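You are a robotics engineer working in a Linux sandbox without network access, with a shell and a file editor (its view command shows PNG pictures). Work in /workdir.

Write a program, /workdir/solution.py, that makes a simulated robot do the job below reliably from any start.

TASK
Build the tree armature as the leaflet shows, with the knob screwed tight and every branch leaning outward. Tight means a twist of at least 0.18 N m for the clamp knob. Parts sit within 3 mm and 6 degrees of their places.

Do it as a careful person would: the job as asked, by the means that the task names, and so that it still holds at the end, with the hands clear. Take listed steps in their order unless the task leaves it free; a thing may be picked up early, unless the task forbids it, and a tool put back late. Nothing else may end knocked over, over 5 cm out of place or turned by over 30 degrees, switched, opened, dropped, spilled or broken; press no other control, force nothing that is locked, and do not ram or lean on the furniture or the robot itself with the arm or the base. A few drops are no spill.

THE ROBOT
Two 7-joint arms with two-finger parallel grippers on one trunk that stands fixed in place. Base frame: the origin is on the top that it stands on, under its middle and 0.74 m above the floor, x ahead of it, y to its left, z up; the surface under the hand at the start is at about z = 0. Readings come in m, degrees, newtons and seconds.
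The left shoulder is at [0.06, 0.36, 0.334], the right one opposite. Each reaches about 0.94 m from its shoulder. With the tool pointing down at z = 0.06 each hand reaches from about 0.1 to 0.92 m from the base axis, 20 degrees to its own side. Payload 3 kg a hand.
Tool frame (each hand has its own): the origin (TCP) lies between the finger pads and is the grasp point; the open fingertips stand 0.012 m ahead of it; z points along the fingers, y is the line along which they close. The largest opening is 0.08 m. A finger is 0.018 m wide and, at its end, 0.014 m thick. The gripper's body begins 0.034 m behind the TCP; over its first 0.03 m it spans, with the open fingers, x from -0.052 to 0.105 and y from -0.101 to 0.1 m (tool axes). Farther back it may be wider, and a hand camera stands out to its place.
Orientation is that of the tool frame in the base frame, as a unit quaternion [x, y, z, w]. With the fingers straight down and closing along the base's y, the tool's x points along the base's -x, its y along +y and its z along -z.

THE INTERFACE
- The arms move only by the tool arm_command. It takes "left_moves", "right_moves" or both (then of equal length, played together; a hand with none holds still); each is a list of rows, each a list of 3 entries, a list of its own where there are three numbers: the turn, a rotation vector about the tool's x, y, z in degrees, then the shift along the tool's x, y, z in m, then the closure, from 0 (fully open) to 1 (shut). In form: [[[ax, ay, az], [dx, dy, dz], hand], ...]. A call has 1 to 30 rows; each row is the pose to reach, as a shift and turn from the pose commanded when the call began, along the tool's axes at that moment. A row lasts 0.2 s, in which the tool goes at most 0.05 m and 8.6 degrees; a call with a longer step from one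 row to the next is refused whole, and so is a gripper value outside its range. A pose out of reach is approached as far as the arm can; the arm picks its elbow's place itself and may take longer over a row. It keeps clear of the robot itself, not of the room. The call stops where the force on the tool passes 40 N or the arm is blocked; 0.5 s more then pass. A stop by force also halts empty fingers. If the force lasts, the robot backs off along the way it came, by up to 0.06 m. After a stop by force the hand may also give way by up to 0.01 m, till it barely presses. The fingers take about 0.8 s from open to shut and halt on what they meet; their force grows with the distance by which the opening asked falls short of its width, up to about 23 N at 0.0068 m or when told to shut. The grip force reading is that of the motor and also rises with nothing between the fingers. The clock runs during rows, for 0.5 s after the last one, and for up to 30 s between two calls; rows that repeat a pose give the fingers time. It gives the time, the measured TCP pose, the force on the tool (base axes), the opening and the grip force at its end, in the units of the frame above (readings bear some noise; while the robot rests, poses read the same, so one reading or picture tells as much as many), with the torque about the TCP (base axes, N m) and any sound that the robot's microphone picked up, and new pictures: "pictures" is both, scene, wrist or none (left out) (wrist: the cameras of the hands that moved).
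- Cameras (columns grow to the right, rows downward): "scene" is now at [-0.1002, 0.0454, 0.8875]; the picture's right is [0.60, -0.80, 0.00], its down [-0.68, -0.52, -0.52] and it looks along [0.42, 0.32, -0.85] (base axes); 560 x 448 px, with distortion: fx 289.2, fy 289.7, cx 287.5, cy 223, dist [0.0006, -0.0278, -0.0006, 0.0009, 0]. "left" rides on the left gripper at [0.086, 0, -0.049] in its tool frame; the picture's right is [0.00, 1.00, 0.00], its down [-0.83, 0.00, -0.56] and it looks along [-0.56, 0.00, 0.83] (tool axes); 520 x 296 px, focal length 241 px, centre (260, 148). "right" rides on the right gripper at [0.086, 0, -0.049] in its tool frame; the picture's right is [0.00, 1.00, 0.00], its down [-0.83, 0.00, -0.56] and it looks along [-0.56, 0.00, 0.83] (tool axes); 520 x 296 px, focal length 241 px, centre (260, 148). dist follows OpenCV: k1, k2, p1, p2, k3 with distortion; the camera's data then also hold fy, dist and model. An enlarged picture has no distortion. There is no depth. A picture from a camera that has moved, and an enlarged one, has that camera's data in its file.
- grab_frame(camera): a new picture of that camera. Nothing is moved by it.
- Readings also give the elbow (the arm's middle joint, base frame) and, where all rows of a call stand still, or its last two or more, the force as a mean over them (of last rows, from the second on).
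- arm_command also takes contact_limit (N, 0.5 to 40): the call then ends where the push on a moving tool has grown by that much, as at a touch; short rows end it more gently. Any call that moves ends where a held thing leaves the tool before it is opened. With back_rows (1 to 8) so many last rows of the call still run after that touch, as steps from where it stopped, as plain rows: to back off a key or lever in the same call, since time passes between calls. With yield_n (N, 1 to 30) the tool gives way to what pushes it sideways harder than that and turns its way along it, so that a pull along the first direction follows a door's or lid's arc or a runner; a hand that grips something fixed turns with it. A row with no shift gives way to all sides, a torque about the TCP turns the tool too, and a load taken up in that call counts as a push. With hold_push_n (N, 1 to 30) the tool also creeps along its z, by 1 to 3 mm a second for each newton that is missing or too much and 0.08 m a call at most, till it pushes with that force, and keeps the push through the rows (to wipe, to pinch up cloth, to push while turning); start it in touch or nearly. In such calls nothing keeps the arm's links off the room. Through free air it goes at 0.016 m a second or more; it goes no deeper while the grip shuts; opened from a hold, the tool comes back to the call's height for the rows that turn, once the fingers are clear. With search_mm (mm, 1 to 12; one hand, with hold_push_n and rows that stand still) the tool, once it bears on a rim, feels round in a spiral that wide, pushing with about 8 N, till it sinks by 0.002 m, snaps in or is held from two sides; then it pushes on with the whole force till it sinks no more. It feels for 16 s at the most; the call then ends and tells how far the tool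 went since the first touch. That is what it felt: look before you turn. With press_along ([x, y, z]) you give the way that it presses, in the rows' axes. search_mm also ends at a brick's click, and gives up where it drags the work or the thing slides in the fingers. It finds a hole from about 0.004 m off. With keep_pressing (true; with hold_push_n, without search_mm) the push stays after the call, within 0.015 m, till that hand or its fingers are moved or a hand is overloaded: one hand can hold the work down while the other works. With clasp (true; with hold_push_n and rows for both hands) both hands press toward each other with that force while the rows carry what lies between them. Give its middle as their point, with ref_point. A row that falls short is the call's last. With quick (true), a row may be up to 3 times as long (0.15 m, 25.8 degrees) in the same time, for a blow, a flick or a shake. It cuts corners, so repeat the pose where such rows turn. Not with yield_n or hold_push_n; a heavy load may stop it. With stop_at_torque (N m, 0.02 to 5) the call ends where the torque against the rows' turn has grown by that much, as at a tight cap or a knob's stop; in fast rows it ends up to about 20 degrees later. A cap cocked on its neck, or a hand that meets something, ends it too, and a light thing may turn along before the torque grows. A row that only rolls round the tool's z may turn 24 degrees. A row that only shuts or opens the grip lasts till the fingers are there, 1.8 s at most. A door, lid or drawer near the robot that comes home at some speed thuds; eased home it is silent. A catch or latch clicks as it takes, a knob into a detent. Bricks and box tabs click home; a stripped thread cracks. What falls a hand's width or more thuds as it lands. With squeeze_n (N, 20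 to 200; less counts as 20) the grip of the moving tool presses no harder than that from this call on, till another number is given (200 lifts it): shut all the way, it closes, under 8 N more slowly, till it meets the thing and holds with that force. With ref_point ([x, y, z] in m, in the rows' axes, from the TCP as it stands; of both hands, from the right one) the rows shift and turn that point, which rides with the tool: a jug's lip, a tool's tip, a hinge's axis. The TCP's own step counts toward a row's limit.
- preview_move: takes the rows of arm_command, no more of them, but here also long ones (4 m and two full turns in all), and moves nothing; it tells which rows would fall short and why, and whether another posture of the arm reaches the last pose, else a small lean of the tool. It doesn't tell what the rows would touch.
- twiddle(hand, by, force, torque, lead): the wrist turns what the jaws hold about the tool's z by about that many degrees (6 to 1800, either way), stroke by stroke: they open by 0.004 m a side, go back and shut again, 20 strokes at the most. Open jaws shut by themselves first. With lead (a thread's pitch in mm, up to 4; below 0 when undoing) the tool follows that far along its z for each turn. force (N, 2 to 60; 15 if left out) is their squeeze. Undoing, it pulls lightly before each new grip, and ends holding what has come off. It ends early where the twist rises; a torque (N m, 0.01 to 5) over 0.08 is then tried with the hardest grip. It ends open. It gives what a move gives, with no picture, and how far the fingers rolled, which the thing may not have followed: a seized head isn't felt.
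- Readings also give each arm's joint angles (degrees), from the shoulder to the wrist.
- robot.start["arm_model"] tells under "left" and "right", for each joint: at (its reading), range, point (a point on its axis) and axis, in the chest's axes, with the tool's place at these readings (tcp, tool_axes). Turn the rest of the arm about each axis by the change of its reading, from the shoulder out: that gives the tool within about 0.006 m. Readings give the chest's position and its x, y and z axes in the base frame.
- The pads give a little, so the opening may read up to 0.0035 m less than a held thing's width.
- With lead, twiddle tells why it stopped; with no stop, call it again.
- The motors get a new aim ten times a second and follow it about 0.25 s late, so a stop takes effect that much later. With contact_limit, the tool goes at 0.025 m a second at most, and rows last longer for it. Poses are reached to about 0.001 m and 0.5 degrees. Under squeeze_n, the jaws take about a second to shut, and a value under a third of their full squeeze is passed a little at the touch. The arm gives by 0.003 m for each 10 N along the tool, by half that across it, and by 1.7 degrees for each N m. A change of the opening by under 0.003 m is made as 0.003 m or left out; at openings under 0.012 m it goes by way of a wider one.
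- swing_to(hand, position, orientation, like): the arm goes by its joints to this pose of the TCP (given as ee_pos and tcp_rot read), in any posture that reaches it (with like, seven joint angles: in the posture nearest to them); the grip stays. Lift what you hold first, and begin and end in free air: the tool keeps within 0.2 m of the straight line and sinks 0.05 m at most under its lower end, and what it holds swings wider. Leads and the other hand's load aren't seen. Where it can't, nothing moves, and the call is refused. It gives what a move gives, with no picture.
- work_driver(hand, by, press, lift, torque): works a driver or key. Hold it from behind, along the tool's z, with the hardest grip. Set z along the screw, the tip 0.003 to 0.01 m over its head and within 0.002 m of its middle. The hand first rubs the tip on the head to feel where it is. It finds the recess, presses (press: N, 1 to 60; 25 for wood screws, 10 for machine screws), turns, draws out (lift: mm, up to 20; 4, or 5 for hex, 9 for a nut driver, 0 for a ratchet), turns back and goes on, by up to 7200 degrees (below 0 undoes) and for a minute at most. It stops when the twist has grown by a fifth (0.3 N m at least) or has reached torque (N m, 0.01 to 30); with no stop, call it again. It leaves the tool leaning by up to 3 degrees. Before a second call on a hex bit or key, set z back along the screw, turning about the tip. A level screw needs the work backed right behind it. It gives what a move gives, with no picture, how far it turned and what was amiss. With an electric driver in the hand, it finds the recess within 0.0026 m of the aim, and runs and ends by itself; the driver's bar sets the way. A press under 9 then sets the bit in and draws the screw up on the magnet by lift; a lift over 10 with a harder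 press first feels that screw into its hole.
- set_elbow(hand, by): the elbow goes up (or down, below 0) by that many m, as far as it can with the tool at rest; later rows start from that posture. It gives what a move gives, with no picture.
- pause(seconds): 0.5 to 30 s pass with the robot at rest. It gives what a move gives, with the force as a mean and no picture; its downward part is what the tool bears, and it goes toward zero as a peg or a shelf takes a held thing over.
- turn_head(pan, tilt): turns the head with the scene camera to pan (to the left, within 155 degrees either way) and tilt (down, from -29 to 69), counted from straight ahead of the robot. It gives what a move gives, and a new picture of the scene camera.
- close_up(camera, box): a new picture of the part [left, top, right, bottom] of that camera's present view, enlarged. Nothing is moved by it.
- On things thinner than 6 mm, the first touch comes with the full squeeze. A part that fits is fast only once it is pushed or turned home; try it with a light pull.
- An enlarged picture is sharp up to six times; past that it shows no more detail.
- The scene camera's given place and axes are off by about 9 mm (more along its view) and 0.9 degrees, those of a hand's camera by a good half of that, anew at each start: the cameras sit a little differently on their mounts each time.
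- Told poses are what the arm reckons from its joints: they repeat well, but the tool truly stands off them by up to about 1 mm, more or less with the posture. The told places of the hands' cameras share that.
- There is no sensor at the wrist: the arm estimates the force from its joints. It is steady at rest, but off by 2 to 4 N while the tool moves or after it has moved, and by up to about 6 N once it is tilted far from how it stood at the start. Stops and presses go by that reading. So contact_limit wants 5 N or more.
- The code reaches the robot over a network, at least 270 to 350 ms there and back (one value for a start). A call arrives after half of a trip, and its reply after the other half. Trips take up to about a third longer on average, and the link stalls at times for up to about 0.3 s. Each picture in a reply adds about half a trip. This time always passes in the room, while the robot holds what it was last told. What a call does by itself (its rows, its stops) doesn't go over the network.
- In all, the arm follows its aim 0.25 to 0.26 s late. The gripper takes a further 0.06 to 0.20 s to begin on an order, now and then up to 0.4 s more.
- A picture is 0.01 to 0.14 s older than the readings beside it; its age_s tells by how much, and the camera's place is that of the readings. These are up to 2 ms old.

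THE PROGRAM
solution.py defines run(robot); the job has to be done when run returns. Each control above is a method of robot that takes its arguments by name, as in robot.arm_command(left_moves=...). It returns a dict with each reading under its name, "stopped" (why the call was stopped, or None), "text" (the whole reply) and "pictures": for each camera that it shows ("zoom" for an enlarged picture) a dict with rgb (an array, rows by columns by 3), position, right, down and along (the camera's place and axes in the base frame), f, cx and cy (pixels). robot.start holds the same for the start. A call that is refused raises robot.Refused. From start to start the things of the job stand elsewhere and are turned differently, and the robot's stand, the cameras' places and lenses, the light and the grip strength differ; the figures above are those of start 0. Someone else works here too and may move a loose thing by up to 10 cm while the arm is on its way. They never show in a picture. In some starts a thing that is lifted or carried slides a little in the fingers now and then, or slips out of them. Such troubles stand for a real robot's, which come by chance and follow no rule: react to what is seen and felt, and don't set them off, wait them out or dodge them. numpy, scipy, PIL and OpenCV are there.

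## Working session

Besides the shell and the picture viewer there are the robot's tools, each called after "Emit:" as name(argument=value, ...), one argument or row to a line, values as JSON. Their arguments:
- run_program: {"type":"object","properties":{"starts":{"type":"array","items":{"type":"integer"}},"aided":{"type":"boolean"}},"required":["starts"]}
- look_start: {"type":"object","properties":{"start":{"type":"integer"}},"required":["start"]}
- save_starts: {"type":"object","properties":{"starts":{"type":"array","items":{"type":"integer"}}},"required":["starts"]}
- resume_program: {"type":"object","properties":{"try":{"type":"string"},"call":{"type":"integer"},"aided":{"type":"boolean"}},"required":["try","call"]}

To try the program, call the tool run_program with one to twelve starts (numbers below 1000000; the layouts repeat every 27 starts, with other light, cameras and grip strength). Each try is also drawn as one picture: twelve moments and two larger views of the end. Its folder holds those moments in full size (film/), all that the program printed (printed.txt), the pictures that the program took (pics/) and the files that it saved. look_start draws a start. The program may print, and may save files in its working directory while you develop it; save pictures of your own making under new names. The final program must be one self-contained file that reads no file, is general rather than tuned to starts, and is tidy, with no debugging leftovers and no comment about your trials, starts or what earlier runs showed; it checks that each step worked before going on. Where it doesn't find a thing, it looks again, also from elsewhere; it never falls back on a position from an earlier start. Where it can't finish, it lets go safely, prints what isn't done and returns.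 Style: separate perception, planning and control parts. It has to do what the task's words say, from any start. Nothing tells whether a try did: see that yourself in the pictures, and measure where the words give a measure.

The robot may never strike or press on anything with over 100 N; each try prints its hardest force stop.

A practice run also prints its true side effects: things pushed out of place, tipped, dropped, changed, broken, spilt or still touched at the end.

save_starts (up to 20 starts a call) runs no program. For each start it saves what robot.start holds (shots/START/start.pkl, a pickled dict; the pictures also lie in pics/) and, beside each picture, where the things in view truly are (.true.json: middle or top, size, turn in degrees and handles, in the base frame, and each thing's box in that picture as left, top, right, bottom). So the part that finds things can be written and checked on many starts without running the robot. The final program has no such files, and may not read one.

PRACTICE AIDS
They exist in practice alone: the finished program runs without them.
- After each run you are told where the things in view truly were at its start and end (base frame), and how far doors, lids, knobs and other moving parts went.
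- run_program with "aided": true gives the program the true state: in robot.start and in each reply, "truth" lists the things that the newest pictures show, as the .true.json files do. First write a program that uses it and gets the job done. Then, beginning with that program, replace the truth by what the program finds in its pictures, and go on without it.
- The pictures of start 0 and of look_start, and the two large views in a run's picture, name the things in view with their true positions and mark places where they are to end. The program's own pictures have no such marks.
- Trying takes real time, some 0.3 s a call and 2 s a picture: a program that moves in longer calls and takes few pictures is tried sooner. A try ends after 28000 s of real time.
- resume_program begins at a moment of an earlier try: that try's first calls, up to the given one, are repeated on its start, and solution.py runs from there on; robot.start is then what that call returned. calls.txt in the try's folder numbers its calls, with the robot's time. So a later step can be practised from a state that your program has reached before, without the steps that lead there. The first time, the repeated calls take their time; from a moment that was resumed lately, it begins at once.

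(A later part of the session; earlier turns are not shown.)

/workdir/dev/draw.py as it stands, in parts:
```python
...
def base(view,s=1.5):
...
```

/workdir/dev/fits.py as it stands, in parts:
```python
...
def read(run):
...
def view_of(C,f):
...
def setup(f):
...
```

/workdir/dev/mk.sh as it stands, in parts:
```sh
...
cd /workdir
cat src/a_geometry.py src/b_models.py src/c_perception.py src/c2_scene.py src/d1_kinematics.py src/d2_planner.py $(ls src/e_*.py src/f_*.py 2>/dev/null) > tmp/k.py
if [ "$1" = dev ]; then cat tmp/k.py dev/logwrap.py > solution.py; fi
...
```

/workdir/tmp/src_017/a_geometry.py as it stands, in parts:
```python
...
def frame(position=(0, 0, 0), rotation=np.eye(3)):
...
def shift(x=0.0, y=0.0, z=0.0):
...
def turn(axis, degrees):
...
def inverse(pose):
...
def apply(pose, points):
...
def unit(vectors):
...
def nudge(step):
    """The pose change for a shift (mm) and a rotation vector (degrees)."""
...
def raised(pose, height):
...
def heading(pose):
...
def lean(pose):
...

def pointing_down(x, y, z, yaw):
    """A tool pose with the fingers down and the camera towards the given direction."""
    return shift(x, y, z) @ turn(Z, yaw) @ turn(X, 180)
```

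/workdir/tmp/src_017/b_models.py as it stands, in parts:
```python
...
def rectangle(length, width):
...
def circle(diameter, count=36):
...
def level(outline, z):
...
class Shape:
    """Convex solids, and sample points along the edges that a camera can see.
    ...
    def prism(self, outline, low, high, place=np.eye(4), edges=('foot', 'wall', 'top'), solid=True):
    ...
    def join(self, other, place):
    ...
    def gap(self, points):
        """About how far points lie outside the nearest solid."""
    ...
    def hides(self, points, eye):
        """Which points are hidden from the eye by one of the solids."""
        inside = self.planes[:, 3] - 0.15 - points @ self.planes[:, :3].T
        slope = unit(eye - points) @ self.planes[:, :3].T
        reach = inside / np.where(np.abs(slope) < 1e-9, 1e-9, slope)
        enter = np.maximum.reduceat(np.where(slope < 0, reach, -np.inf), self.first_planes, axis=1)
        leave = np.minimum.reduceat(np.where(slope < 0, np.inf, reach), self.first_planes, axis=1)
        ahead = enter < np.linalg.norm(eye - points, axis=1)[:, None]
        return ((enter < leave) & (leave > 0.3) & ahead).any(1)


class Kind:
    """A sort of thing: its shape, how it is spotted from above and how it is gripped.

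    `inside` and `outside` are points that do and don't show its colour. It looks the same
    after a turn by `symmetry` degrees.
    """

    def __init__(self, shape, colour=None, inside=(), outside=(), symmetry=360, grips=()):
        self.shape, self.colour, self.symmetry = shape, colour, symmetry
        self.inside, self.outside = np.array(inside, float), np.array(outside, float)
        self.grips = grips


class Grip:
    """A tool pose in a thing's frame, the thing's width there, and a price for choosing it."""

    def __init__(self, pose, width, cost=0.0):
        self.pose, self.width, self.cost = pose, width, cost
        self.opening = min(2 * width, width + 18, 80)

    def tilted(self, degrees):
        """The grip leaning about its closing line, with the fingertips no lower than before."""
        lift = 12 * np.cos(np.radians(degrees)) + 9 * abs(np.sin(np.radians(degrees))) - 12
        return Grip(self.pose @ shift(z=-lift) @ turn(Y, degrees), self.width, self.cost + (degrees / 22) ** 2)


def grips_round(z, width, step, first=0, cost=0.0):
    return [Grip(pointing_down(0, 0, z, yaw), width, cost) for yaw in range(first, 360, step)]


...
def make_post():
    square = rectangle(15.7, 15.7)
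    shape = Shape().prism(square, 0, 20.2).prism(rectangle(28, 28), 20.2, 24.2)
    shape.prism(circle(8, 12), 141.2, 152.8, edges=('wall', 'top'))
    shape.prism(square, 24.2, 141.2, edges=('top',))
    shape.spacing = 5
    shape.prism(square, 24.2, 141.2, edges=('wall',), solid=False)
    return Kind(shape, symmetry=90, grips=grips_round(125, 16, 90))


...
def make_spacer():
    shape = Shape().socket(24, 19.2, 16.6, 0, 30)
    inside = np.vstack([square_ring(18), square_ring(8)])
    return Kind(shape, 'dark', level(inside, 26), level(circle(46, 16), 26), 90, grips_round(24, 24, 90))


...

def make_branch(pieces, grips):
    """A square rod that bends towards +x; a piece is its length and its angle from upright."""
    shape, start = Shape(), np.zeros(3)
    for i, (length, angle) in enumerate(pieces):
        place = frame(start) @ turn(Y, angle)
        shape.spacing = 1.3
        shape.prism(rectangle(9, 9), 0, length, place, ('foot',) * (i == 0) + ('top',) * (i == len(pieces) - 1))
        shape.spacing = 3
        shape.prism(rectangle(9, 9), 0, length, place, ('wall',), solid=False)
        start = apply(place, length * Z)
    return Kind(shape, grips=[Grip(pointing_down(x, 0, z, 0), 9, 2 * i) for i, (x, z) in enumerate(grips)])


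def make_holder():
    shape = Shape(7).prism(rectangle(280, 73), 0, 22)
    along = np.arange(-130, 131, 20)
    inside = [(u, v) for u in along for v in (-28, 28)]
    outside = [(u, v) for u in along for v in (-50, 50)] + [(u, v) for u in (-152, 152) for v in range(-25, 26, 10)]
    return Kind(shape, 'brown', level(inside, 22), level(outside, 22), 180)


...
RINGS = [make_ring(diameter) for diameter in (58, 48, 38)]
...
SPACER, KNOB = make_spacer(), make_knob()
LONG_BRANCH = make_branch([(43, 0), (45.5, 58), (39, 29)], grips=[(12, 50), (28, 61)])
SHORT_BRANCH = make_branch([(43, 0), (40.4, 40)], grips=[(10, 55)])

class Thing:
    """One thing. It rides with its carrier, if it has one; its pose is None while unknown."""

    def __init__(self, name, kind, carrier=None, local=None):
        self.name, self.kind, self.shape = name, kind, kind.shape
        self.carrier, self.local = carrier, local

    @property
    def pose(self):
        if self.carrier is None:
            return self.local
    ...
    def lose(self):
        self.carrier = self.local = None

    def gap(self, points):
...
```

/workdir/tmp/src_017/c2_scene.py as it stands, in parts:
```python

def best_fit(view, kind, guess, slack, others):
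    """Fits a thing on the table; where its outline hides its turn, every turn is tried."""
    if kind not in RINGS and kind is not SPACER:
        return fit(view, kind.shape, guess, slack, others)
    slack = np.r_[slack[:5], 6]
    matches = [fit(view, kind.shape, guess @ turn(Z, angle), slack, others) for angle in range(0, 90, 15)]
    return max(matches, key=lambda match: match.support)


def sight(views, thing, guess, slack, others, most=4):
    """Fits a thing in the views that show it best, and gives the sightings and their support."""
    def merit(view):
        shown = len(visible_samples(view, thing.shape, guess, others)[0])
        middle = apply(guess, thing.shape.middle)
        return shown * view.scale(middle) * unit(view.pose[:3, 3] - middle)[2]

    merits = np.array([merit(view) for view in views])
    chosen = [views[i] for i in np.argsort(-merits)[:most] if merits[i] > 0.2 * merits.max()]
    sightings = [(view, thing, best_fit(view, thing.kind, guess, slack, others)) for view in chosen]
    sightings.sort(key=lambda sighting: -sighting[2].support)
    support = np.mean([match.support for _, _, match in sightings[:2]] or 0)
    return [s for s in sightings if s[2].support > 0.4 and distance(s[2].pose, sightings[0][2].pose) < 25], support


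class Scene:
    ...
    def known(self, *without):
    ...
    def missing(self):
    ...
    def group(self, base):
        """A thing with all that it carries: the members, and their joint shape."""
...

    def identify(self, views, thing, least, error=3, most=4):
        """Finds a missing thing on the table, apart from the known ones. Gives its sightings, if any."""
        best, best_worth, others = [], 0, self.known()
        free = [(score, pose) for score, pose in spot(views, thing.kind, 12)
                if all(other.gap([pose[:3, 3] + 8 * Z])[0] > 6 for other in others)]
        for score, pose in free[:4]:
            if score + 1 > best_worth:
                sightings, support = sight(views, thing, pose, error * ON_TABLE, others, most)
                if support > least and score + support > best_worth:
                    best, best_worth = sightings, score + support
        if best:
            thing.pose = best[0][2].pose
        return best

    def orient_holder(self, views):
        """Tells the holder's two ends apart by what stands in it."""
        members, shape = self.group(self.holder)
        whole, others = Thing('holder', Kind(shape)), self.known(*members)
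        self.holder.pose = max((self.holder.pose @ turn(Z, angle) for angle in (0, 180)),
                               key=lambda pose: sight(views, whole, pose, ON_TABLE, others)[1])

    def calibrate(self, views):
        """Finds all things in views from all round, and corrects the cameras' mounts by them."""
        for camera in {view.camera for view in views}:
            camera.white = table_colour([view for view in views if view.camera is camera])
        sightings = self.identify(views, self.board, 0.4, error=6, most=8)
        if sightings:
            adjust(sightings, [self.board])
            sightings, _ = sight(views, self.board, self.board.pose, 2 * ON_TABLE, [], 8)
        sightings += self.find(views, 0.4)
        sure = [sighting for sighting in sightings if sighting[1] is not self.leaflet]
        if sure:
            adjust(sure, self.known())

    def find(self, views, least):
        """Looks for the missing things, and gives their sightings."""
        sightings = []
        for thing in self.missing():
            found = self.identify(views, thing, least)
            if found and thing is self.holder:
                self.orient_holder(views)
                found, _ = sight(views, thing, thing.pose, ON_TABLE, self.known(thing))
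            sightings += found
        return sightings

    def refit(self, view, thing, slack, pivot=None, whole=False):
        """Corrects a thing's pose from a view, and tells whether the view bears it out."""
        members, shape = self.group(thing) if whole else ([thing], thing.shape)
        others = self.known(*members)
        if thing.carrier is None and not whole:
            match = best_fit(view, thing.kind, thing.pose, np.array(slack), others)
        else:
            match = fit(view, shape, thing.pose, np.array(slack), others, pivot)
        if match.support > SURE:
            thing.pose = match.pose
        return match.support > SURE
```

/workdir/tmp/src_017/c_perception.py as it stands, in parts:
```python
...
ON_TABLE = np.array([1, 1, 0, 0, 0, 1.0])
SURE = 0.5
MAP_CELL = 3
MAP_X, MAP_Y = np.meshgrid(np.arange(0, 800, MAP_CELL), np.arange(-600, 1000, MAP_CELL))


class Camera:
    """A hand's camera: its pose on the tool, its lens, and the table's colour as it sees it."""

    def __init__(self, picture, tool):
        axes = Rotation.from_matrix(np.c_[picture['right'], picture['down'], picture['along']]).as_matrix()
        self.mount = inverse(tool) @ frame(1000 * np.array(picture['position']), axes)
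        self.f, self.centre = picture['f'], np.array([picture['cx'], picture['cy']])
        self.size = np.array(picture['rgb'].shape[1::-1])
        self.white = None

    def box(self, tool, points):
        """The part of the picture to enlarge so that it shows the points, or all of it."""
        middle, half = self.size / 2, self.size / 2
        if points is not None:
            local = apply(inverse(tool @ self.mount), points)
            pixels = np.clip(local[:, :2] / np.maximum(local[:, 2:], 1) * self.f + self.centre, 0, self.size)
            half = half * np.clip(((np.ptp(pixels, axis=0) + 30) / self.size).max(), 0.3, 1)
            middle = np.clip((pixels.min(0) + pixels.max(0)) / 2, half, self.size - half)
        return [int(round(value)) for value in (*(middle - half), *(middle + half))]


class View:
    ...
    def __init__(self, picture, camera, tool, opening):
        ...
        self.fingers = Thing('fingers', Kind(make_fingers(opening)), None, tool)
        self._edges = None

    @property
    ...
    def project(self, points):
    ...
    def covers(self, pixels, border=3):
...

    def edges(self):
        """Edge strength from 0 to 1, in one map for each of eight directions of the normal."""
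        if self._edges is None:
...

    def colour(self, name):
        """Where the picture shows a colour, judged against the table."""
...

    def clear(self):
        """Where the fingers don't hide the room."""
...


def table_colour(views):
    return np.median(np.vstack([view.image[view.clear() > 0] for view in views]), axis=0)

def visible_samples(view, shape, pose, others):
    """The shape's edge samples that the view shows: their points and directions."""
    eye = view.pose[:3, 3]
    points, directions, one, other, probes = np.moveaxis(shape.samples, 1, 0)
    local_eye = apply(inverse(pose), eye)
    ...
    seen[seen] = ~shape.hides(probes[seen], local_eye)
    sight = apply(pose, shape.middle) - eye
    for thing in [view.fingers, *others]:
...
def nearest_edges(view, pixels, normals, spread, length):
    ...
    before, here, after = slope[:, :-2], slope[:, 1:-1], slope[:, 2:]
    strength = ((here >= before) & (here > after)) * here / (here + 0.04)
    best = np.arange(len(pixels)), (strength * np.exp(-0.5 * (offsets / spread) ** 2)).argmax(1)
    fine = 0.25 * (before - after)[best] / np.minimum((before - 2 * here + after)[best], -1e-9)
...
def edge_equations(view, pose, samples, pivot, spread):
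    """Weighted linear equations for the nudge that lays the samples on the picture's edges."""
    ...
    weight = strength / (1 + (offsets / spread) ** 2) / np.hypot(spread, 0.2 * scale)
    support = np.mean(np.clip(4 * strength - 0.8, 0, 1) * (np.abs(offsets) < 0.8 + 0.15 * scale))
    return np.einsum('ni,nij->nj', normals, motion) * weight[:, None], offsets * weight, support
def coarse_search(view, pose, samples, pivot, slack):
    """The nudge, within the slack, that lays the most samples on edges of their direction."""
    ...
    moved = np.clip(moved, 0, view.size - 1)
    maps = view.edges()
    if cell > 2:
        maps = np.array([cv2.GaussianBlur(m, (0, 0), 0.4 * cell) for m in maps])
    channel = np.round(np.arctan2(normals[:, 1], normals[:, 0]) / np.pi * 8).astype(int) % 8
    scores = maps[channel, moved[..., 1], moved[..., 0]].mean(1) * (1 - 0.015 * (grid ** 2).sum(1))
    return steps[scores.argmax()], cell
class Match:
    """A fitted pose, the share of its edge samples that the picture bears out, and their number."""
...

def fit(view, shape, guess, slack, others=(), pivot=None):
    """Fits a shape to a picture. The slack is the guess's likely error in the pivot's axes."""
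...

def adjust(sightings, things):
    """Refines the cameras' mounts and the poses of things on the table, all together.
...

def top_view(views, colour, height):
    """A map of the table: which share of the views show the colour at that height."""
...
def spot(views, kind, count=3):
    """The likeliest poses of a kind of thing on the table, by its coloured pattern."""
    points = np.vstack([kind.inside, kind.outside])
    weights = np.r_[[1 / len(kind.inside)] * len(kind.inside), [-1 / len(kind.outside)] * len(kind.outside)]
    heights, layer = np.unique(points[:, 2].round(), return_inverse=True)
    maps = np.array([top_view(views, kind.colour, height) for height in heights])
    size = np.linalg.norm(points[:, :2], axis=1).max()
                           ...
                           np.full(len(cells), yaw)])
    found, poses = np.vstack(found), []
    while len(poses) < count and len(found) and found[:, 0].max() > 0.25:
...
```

```bash
cd /workdir; python - <<'E'
def sub(f,a,b,n=1):
    s=open(f).read(); assert s.count(a)>=1,(f,a); open(f,'w').write(s.replace(a,b) if n==0 else s.replace(a,b,n))
def between(f,a,b,new):
    s=open(f).read(); i=s.index(a); j=s.index(b,i) if b else len(s); open(f,'w').write(s[:i]+new+s[j:])
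# ---------------- geometry
f='src/a_geometry.py'
sub(f,'''def pointing_down(''','''def levelled(pose):
    return shift(*pose[:2, 3]) @ turn(Z, heading(pose))


def is_level(pose):
    """Whether a thing in this pose stands on the table."""
    return lean(pose) < 6 and abs(pose[2, 3]) < 5


def pointing_down(''')
# ---------------- models
f='src/b_models.py'
sub(f,'''        return ((enter < leave) & (leave > 0.3) & ahead).any(1)
''','''        return ((enter < leave) & (leave > 0.3) & ahead).any(1)

    def shown_to(self, eye):
        """Which of the edge samples an eye can see."""
        points, _, one, other, probes = np.moveaxis(self.samples, 1, 0)
        facing = [((eye - points) * normal).sum(1) > 0 for normal in (one, other)]
        shown = np.where(self.smooth, facing[0] != facing[1], facing[0] | facing[1])
        shown[shown] = ~self.hides(probes[shown], eye)
        return shown
''')
between(f,'class Kind:','def grips_round','''class Kind:
    """A sort of thing: its shape, how it is spotted from above and how it is gripped.

    `inside` and `outside` are points that do and don't show its colour. It looks the same
    after a turn by `symmetry` degrees. `rests` are the turns in which it lies after a fall.
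    """

    def __init__(self, shape, colour=None, inside=(), outside=(), symmetry=360, grips=(), rests=(np.eye(4),)):
        self.shape, self.colour, self.symmetry, self.grips = shape, colour, symmetry, grips
        self.inside, self.outside = np.array(inside, float), np.array(outside, float)
        self.rests = [raised(rest, -min(apply(rest, shape.corners)[:, 2], default=0)) for rest in rests]


class Grip:
    """A tool pose in a thing's frame, the thing's width there, the jaws' opening round it
    and a price for choosing it."""

    def __init__(self, pose, width, cost=0.0, opening=None):
        self.pose, self.width, self.cost = pose, width, cost
        self.opening = opening or min(2 * width, width + 18, 80)

    def variant(self, tilt, narrow):
        """The grip leaning about its closing line, with the fingertips no deeper than before."""
        lift = 12 * np.cos(np.radians(tilt)) + 9 * abs(np.sin(np.radians(tilt))) - 12
        cost = self.cost + (tilt / 22) ** 2 + (tilt < 0) + 2 * narrow
        return Grip(self.pose @ shift(z=-lift) @ turn(Y, tilt), self.width, cost, narrow and self.width + 7)


''')
sub(f,"return Kind(shape, symmetry=90, grips=grips_round(125, 16, 90))","return Kind(shape, symmetry=90, grips=grips_round(125, 16, 90), rests=[turn(Y, 93)])")
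sub(f,"    return Kind(shape, 'dark', level(inside, 26), level(circle(46, 16), 26), 90, grips_round(24, 24, 90))",
"    return Kind(shape, 'dark', level(inside, 26), level(circle(46, 16), 26), 90, grips_round(24, 24, 90),\n                rests=[np.eye(4), turn(Y, 90)])")
between(f,'def make_branch','def make_holder','''def make_branch(pieces, holds):
    """A square rod that bends towards +x; a piece is its length and its angle from upright.

    Standing, it is gripped from above at one of the holds; lying, from the side that is up.
    """
    shape, start = Shape(), np.zeros(3)
    grips = [Grip(pointing_down(x, 0, z, 0), 9, 2 * i) for i, (x, z) in enumerate(holds)]
    for i, (length, angle) in enumerate(pieces):
        place = frame(start) @ turn(Y, angle)
        shape.spacing = 1.3
        shape.prism(rectangle(9, 9), 0, length, place, ('foot',) * (i == 0) + ('top',) * (i == len(pieces) - 1))
        shape.spacing = 3
        shape.prism(rectangle(9, 9), 0, length, place, ('wall',), solid=False)
        start = apply(place, length * Z)
        for side, out in itertools.product((1, -1), (9.5, 11.5) if i else ()):
            sideways = frame((0, side * out, length - 17), np.c_[-Z, side * X, -side * Y])
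            grips.append(Grip(place @ sideways, 9, out - 6, 22))
    return Kind(shape, grips=grips, rests=[turn(X, 90), turn(X, -90)])


''')
sub(f,"grips=[(12, 50), (28, 61)]","holds=[(12, 50), (28, 61)]"); sub(f,"grips=[(10, 55)]","holds=[(10, 55)]")
sub(f,'''    """One thing. It rides with its carrier, if it has one; its pose is None while unknown."""
''','''    """One thing. It rides with its carrier, if it has one. Its pose is None while unknown;
    then `last` is where it got lost, and `likely` are poses in which it may well be."""
''')
sub(f,'''        self.carrier, self.local = carrier, local

    @property
    def pose''','''        self.carrier, self.local = carrier, local
        self.last, self.likely = None, []

    @property
    def pose''')
sub(f,'''        self.carrier = self.local = None
''','''        self.last = self.pose
        self.carrier = self.local = None
''')
# ---------------- perception
f='src/c_perception.py'
sub(f,"np.meshgrid(np.arange(0, 800, MAP_CELL), np.arange(-600, 1000, MAP_CELL))","np.meshgrid(np.arange(0, 750, MAP_CELL), np.arange(-300, 870, MAP_CELL))")
sub(f,'''class Camera:''','''def edge_maps(image):
    """Edge strength from 0 to 1, in one map for each of eight directions of the normal."""
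    dx, dy = (cv2.Sobel(image, cv2.CV_32F, i, 1 - i, scale=1 / 8) for i in (1, 0))
    xx, xy, yy = (cv2.GaussianBlur(p.sum(2), (0, 0), 1) for p in (dx * dx, dx * dy, dy * dy))
    angles = np.arange(8, dtype=np.float32)[:, None, None] * np.pi / 4
    across = np.sqrt(np.maximum((xx - yy) * np.cos(angles) + 2 * xy * np.sin(angles), 0))
    return across / (across + 0.04 + 0.3 * np.sqrt(xx + yy))


def edge_channel(normals):
    return np.round(np.arctan2(normals[:, 1], normals[:, 0]) / np.pi * 8).astype(int) % 8


class Camera:''')
sub(f,'''        self._edges = None
''','''        self.grain = np.median(np.linalg.norm(np.diff(self.image, axis=1), axis=2))
        self.edges = edge_maps(self.image)
''')
between(f,'    def edges(self):','    def colour(self','')
between(f,'    def clear(self):','def table_colour','''    def clear(self, things=(), height=0):
        """Where neither the fingers nor these things hide what lies at a height."""
        mask = np.ones(self.size[::-1], np.uint8)
        for thing in [self.fingers, *things]:
            for solid in thing.shape.solids:
                corners = apply(thing.pose, solid)
                if corners[:, 2].max() > height - 3:
                    pixels = self.project(np.maximum(corners, (-np.inf, -np.inf, height)))
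                    hull = cv2.convexHull(np.clip(pixels, -3000, 3000).round().astype(np.int32))
                    cv2.fillConvexPoly(mask, hull, 0)
                    cv2.polylines(mask, [hull], True, 0, 24 if thing is self.fingers else 3)
        return mask

    def sample(self, picture, points):
        """A picture's values at a grid of points in the room."""
        return cv2.remap(picture.astype(np.float32), self.project(points).astype(np.float32), None, cv2.INTER_LINEAR)

    def weight(self, points, things):
        """How well the view shows a level grid of points: the steeper the better."""
        steep = unit(self.pose[:3, 3] - points)[..., 2] ** 3
        return steep * self.sample(self.clear(things, points[0, 0, 2]), points)


''')
between(f,'''    points, directions, one, other, probes = np.moveaxis(shape.samples''','    sight = apply','''    points, directions, _, _, probes = np.moveaxis(shape.samples, 1, 0)
    seen = shape.shown_to(apply(inverse(pose), eye)) & view.covers(view.project(apply(pose, points)))
''')
sub(f,'''    strength = ((here >= before) & (here > after)) * here / (here + 0.04)
''','''    height = np.maximum(here - GRAIN * view.grain, 0)
    strength = ((here >= before) & (here > after)) * height / (height + 0.04)
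''')
sub(f,"SURE = 0.5\n","SURE = 0.5\nGRAIN = 0.5\n")
sub(f,"    support = np.mean(np.clip(4 * strength - 0.8, 0, 1) * (np.abs(offsets) < 0.8 + 0.15 * scale))","    support = np.clip(4 * strength - 0.4, 0, 1) * (np.abs(offsets) < 0.8 + 0.15 * scale)")
sub(f,"maps = view.edges()","maps = view.edges")
sub(f,'''    channel = np.round(np.arctan2(normals[:, 1], normals[:, 0]) / np.pi * 8).astype(int) % 8
    scores = maps[channel, moved''','''    scores = maps[edge_channel(normals), moved''')
between(f,'def fit(view','def adjust','''def fit(views, shape, guess, slack, others=(), pivot=None):
    """Fits a shape to pictures. The slack is the guess's likely error in the pivot's axes."""
    pivot = frame(guess[:3, 3]) if pivot is None else pivot
    slack = np.maximum(slack, 1e-3)
    local, total = inverse(pivot) @ guess, np.zeros(6)
    for spread in (None, 2.0, 1.5, 1.2, 1.0, 1.0):
        moved = pivot @ nudge(total)
        if spread in (None, 2.0, 1.2):
            shown = {view: visible_samples(view, shape, moved @ local, others) for view in views}
            shown = {view: samples for view, samples in shown.items() if len(samples[0]) >= 12}
            if not shown:
                return Match(guess)
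        if spread is None:
            best = max(shown, key=lambda view: len(shown[view][0]))
            total, cell = coarse_search(best, guess, shown[best], pivot, slack)
            continue
        equations = [edge_equations(view, moved @ local, samples, frame(moved[:3, 3], pivot[:3, :3]),
                                    max(spread, 0.6 * cell)) for view, samples in shown.items()]
        rows, offsets, support = map(np.concatenate, zip(*equations))
        cell /= 2
        total = total + np.linalg.solve(rows.T @ rows + np.diag(slack ** -2), rows.T @ offsets - total / slack ** 2)
    return Match(pivot @ nudge(total) @ local, support.mean(), len(offsets))


''')
between(f,'def top_view','    points = np.vstack([kind.inside','''def top_view(views, colour, height, others):
    """A map of the table: which share of the views show the colour at that height."""
    points = np.dstack([MAP_X, MAP_Y, np.full(MAP_X.shape, height)])
    weights = np.array([view.weight(points, others) for view in views])
    return (weights * [view.sample(view.colour(colour), points) for view in views]).sum(0) / (weights.sum(0) + 0.02)


def peaks(found, count, least, apart):
    """The best of rows (score, x, y, yaw) that lie apart, as scores and poses."""
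    poses = []
    while len(poses) < count and len(found) and found[:, 0].max() > least:
        score, x, y, yaw = found[found[:, 0].argmax()]
        poses.append((score, shift(x, y) @ turn(Z, yaw)))
        found = found[np.hypot(found[:, 1] - x, found[:, 2] - y) > apart]
    return poses


def spot(views, kind, others, count):
    """The likeliest poses of a kind of thing on the table, by its coloured pattern."""
''')
sub(f,"top_view(views, kind.colour, height) for","top_view(views, kind.colour, height, others) for")
between(f,"    found, poses = np.vstack(found), []",None,'''    return peaks(np.vstack(found), count, 0.25, 0.7 * size)


def spot_outline(views, shape, rest, near, others, cell=1.5):
    """The likeliest poses near a point of a shape that lies in a given way, by its edges from above."""
    rest = shift(*-apply(rest, shape.middle)[:2]) @ rest
    samples = shape.samples[shape.shown_to(apply(inverse(rest), 2000 * Z))]
    samples = samples[::1 + len(samples) // 80]
    ticks, margin = np.arange(-330, 330, cell), int(shape.radius / cell) + 1
    xs, ys = np.meshgrid(near[0] + ticks, near[1] + ticks)
    points = np.dstack([xs, ys, np.full(xs.shape, np.median(apply(rest, samples[:, 0])[:, 2]))])
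    weights = [cv2.erode(view.weight(points, others), np.ones((3, 3))) for view in views]
    maps = sum(edge_maps(view.sample(view.image, points)) * weight for view, weight in zip(views, weights))
    maps = np.array([cv2.GaussianBlur(m, (0, 0), 0.8) for m in maps / (sum(weights) + 0.05)], np.float32)

    def window(image, column=0, row=0):
        return image[margin + row:len(ticks) - margin + row:2, margin + column:len(ticks) - margin + column:2]

    yaws, scores = np.arange(0, 360, 5), []
    for yaw in yaws:
        pose = turn(Z, yaw) @ rest
        offsets = np.round(apply(pose, samples[:, 0])[:, :2] / cell).astype(int)
        channels = edge_channel(np.cross(samples[:, 1] @ pose[:3, :3].T, Z))
        scores.append(sum(window(maps[c], *offset) for c, offset in zip(channels, offsets)) / len(samples))
    found = np.dstack([np.max(scores, 0), window(xs), window(ys), yaws[np.argmax(scores, 0)]]).reshape(-1, 4)
    on_table = (found[:, 1:3] < (MAP_X.max(), MAP_Y.max())).all(1) & (found[:, 1] > 0)
    return [(score, pose @ rest) for score, pose in peaks(found[on_table], 2, 0.1, 12)]
''')
# ---------------- scene
f='src/c2_scene.py'
between(f,'def best_fit','def sight(','''def best_fit(view, kind, guess, slack, others):
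    """Fits a thing on the table; where its outline hides its turn, every turn is tried."""
    if kind not in RINGS and kind is not SPACER:
        return fit([view], kind.shape, guess, slack, others)
    slack = np.r_[slack[:5], 6]
    matches = [fit([view], kind.shape, guess @ turn(Z, angle), slack, others) for angle in range(0, 90, 15)]
    return max(matches, key=lambda match: match.support)


''')
between(f,'    def identify(self','    def calibrate','''    def identify(self, views, thing, least, error=3, most=4):
        """Finds a missing thing on the table, apart from the known ones. Gives its sightings, if any."""
        best, best_worth, others = [], 0, self.known()
        free = [(score, pose) for score, pose in spot(views, thing.kind, others, 12)
                if all(other.gap([pose[:3, 3] + 8 * Z])[0] > 6 for other in others)]
        for score, pose in free[:4]:
            if score + 1 > best_worth:
                thing.pose = pose
                sightings, support = sight(views, thing, pose, error * ON_TABLE, self.known(thing), most)
                if support > least and score + support > best_worth:
                    best, best_worth = sightings, score + support
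        thing.pose = best[0][2].pose if best else None
        if best and any(other.carrier is thing for other in self.things):
            self.orient(views, thing)
            best, _ = sight(views, thing, thing.pose, ON_TABLE, self.known(thing), most)
        return best

    def orient(self, views, base):
        """Tells by what a thing carries which way round it stands."""
        members, shape = self.group(base)
        matches = [fit(views, shape, pose, (6, 2, 0, 0, 0, 1), self.known(*members), pose)
                   for pose in (base.pose @ turn(Z, angle) for angle in range(0, 360, base.kind.symmetry))]
        base.pose = max(matches, key=lambda match: match.support).pose

    def recover(self, views, part, least):
        """Finds a part that has fallen or been moved, however and on whatever it lies."""
        others, kind = self.known(), part.kind
        guesses = list(part.likely)
        for rest, ground in itertools.product(kind.rests, (0, 22)):
            spotted = spot_outline(views, kind.shape, raised(rest, ground), part.last[:2, 3], others)
            guesses += [pose for _, pose in spotted]
        if kind.colour:
            guesses += [pose @ turn(Z, angle) for _, pose in spot(views, kind, others, 2) for angle in (0, 30, 60)]
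        best = Match(None, least)
        for pose in guesses:
            for slack in (FALLEN_SLACK, FALLEN_SLACK / 2):
                match = fit(views, kind.shape, pose, slack, others, frame(apply(pose, kind.shape.middle)))
                pose = match.pose
            if match.support > best.support and match.count > 0.6 * len(kind.shape.samples):
                best = match
        part.pose = levelled(best.pose) if best.pose is not None and is_level(best.pose) else best.pose

''')
between(f,'    def find(self',None,'''    def find(self, views, least):
        """Looks for the missing things, and gives the sightings of those that stand as at first."""
        sightings = []
        for thing in self.missing():
            if thing.last is None or thing in (self.board, self.holder):
                sightings += self.identify(views, thing, least)
            elif len(views) > 1:
                self.recover(views, thing, least)
        return sightings

    def refit(self, view, thing, slack, pivot=None, whole=False):
        """Corrects a thing's pose from a view, and tells whether the view bears it out."""
        members, shape = self.group(thing) if whole else ([thing], thing.shape)
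        others, best = self.known(*members), Match(None, SURE)
        for widening in (1, 2, 4):
            wide = widening * np.array(slack)
            if thing.carrier is None and not whole:
                match = best_fit(view, thing.kind, thing.pose, wide, others)
            else:
                match = fit([view], shape, thing.pose, wide, others, pivot)
            if match.support > best.support + 0.05:
                best = match
            if best.support > 0.75:
                break
        if best.pose is not None:
            thing.pose = best.pose
        return best.pose is not None
''')
sub('src/c_perception.py',"SURE = 0.5\n","FALLEN_SLACK = np.array([3, 3, 5, 6, 6, 4.0])\nSURE = 0.5\n")
E
dev/mk.sh; cat > dev/t_support.py <<'E'
from fits import *
rng=np.random.default_rng(0); res={}
D=[]
for run in ['017_start%d'%s for s in (0,3,6,7,8)]:
    C,F=read(run)
    for f in F[::2]:
        if f['support']>0.6: D.append((view_of(C,f),f,setup(f)))
for G in map(float,sys.argv[1:]):
    k.GRAIN=G; T={}; N={}
    for v,f,(sc,t,shape,others) in D:
        m=fit([v],shape,t.pose,np.array(f['slack']),others,f['pivot']); T.setdefault(t.name,[]).append(m.support)
        a=rng.uniform(0,7); g=shift(30*np.cos(a),30*np.sin(a))@t.pose
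        m=fit([v],shape,g,np.array(f['slack']),others,None if f['pivot'] is None else shift(30*np.cos(a),30*np.sin(a))@f['pivot'])
        if m.count: N.setdefault(t.name,[]).append(m.support)
    print(G,' | '.join('%s %.2f/%.2f ~%.2f/%.2f'%(n[:7],min(T[n]),np.median(T[n]),np.median(N.get(n,[0])),max(N.get(n,[0]))) for n in T))
E
python dev/t_support.py 0.5 1.0
```

```text
0.5 four-wa 0.83/0.90 ~0.38/0.76 | board 0.75/0.94 ~0.37/0.63 | post 0.69/0.88 ~0.39/0.86 | large r 0.77/0.92 ~0.51/0.63 | medium  0.88/0.94 ~0.37/0.74 | small r 0.92/0.95 ~0.42/0.58 | spacer 0.85/0.99 ~0.46/0.66 | two-way 0.80/0.88 ~0.36/0.59 | knob 0.73/0.82 ~0.34/0.64 | long br 0.71/0.93 ~0.54/0.89 | holder 0.83/0.98 ~0.46/0.94 | short b 0.85/0.90 ~0.40/0.62
1.0 four-wa 0.82/0.90 ~0.34/0.48 | board 0.74/0.94 ~0.30/0.61 | post 0.69/0.87 ~0.33/0.66 | large r 0.74/0.90 ~0.27/0.39 | medium  0.87/0.93 ~0.25/0.48 | small r 0.91/0.93 ~0.33/0.62 | spacer 0.84/0.98 ~0.35/0.73 | two-way 0.79/0.87 ~0.32/0.59 | knob 0.75/0.82 ~0.28/0.69 | long br 0.71/0.93 ~0.36/0.90 | holder 0.83/0.98 ~0.37/0.57 | short b 0.84/0.91 ~0.31/0.60
```

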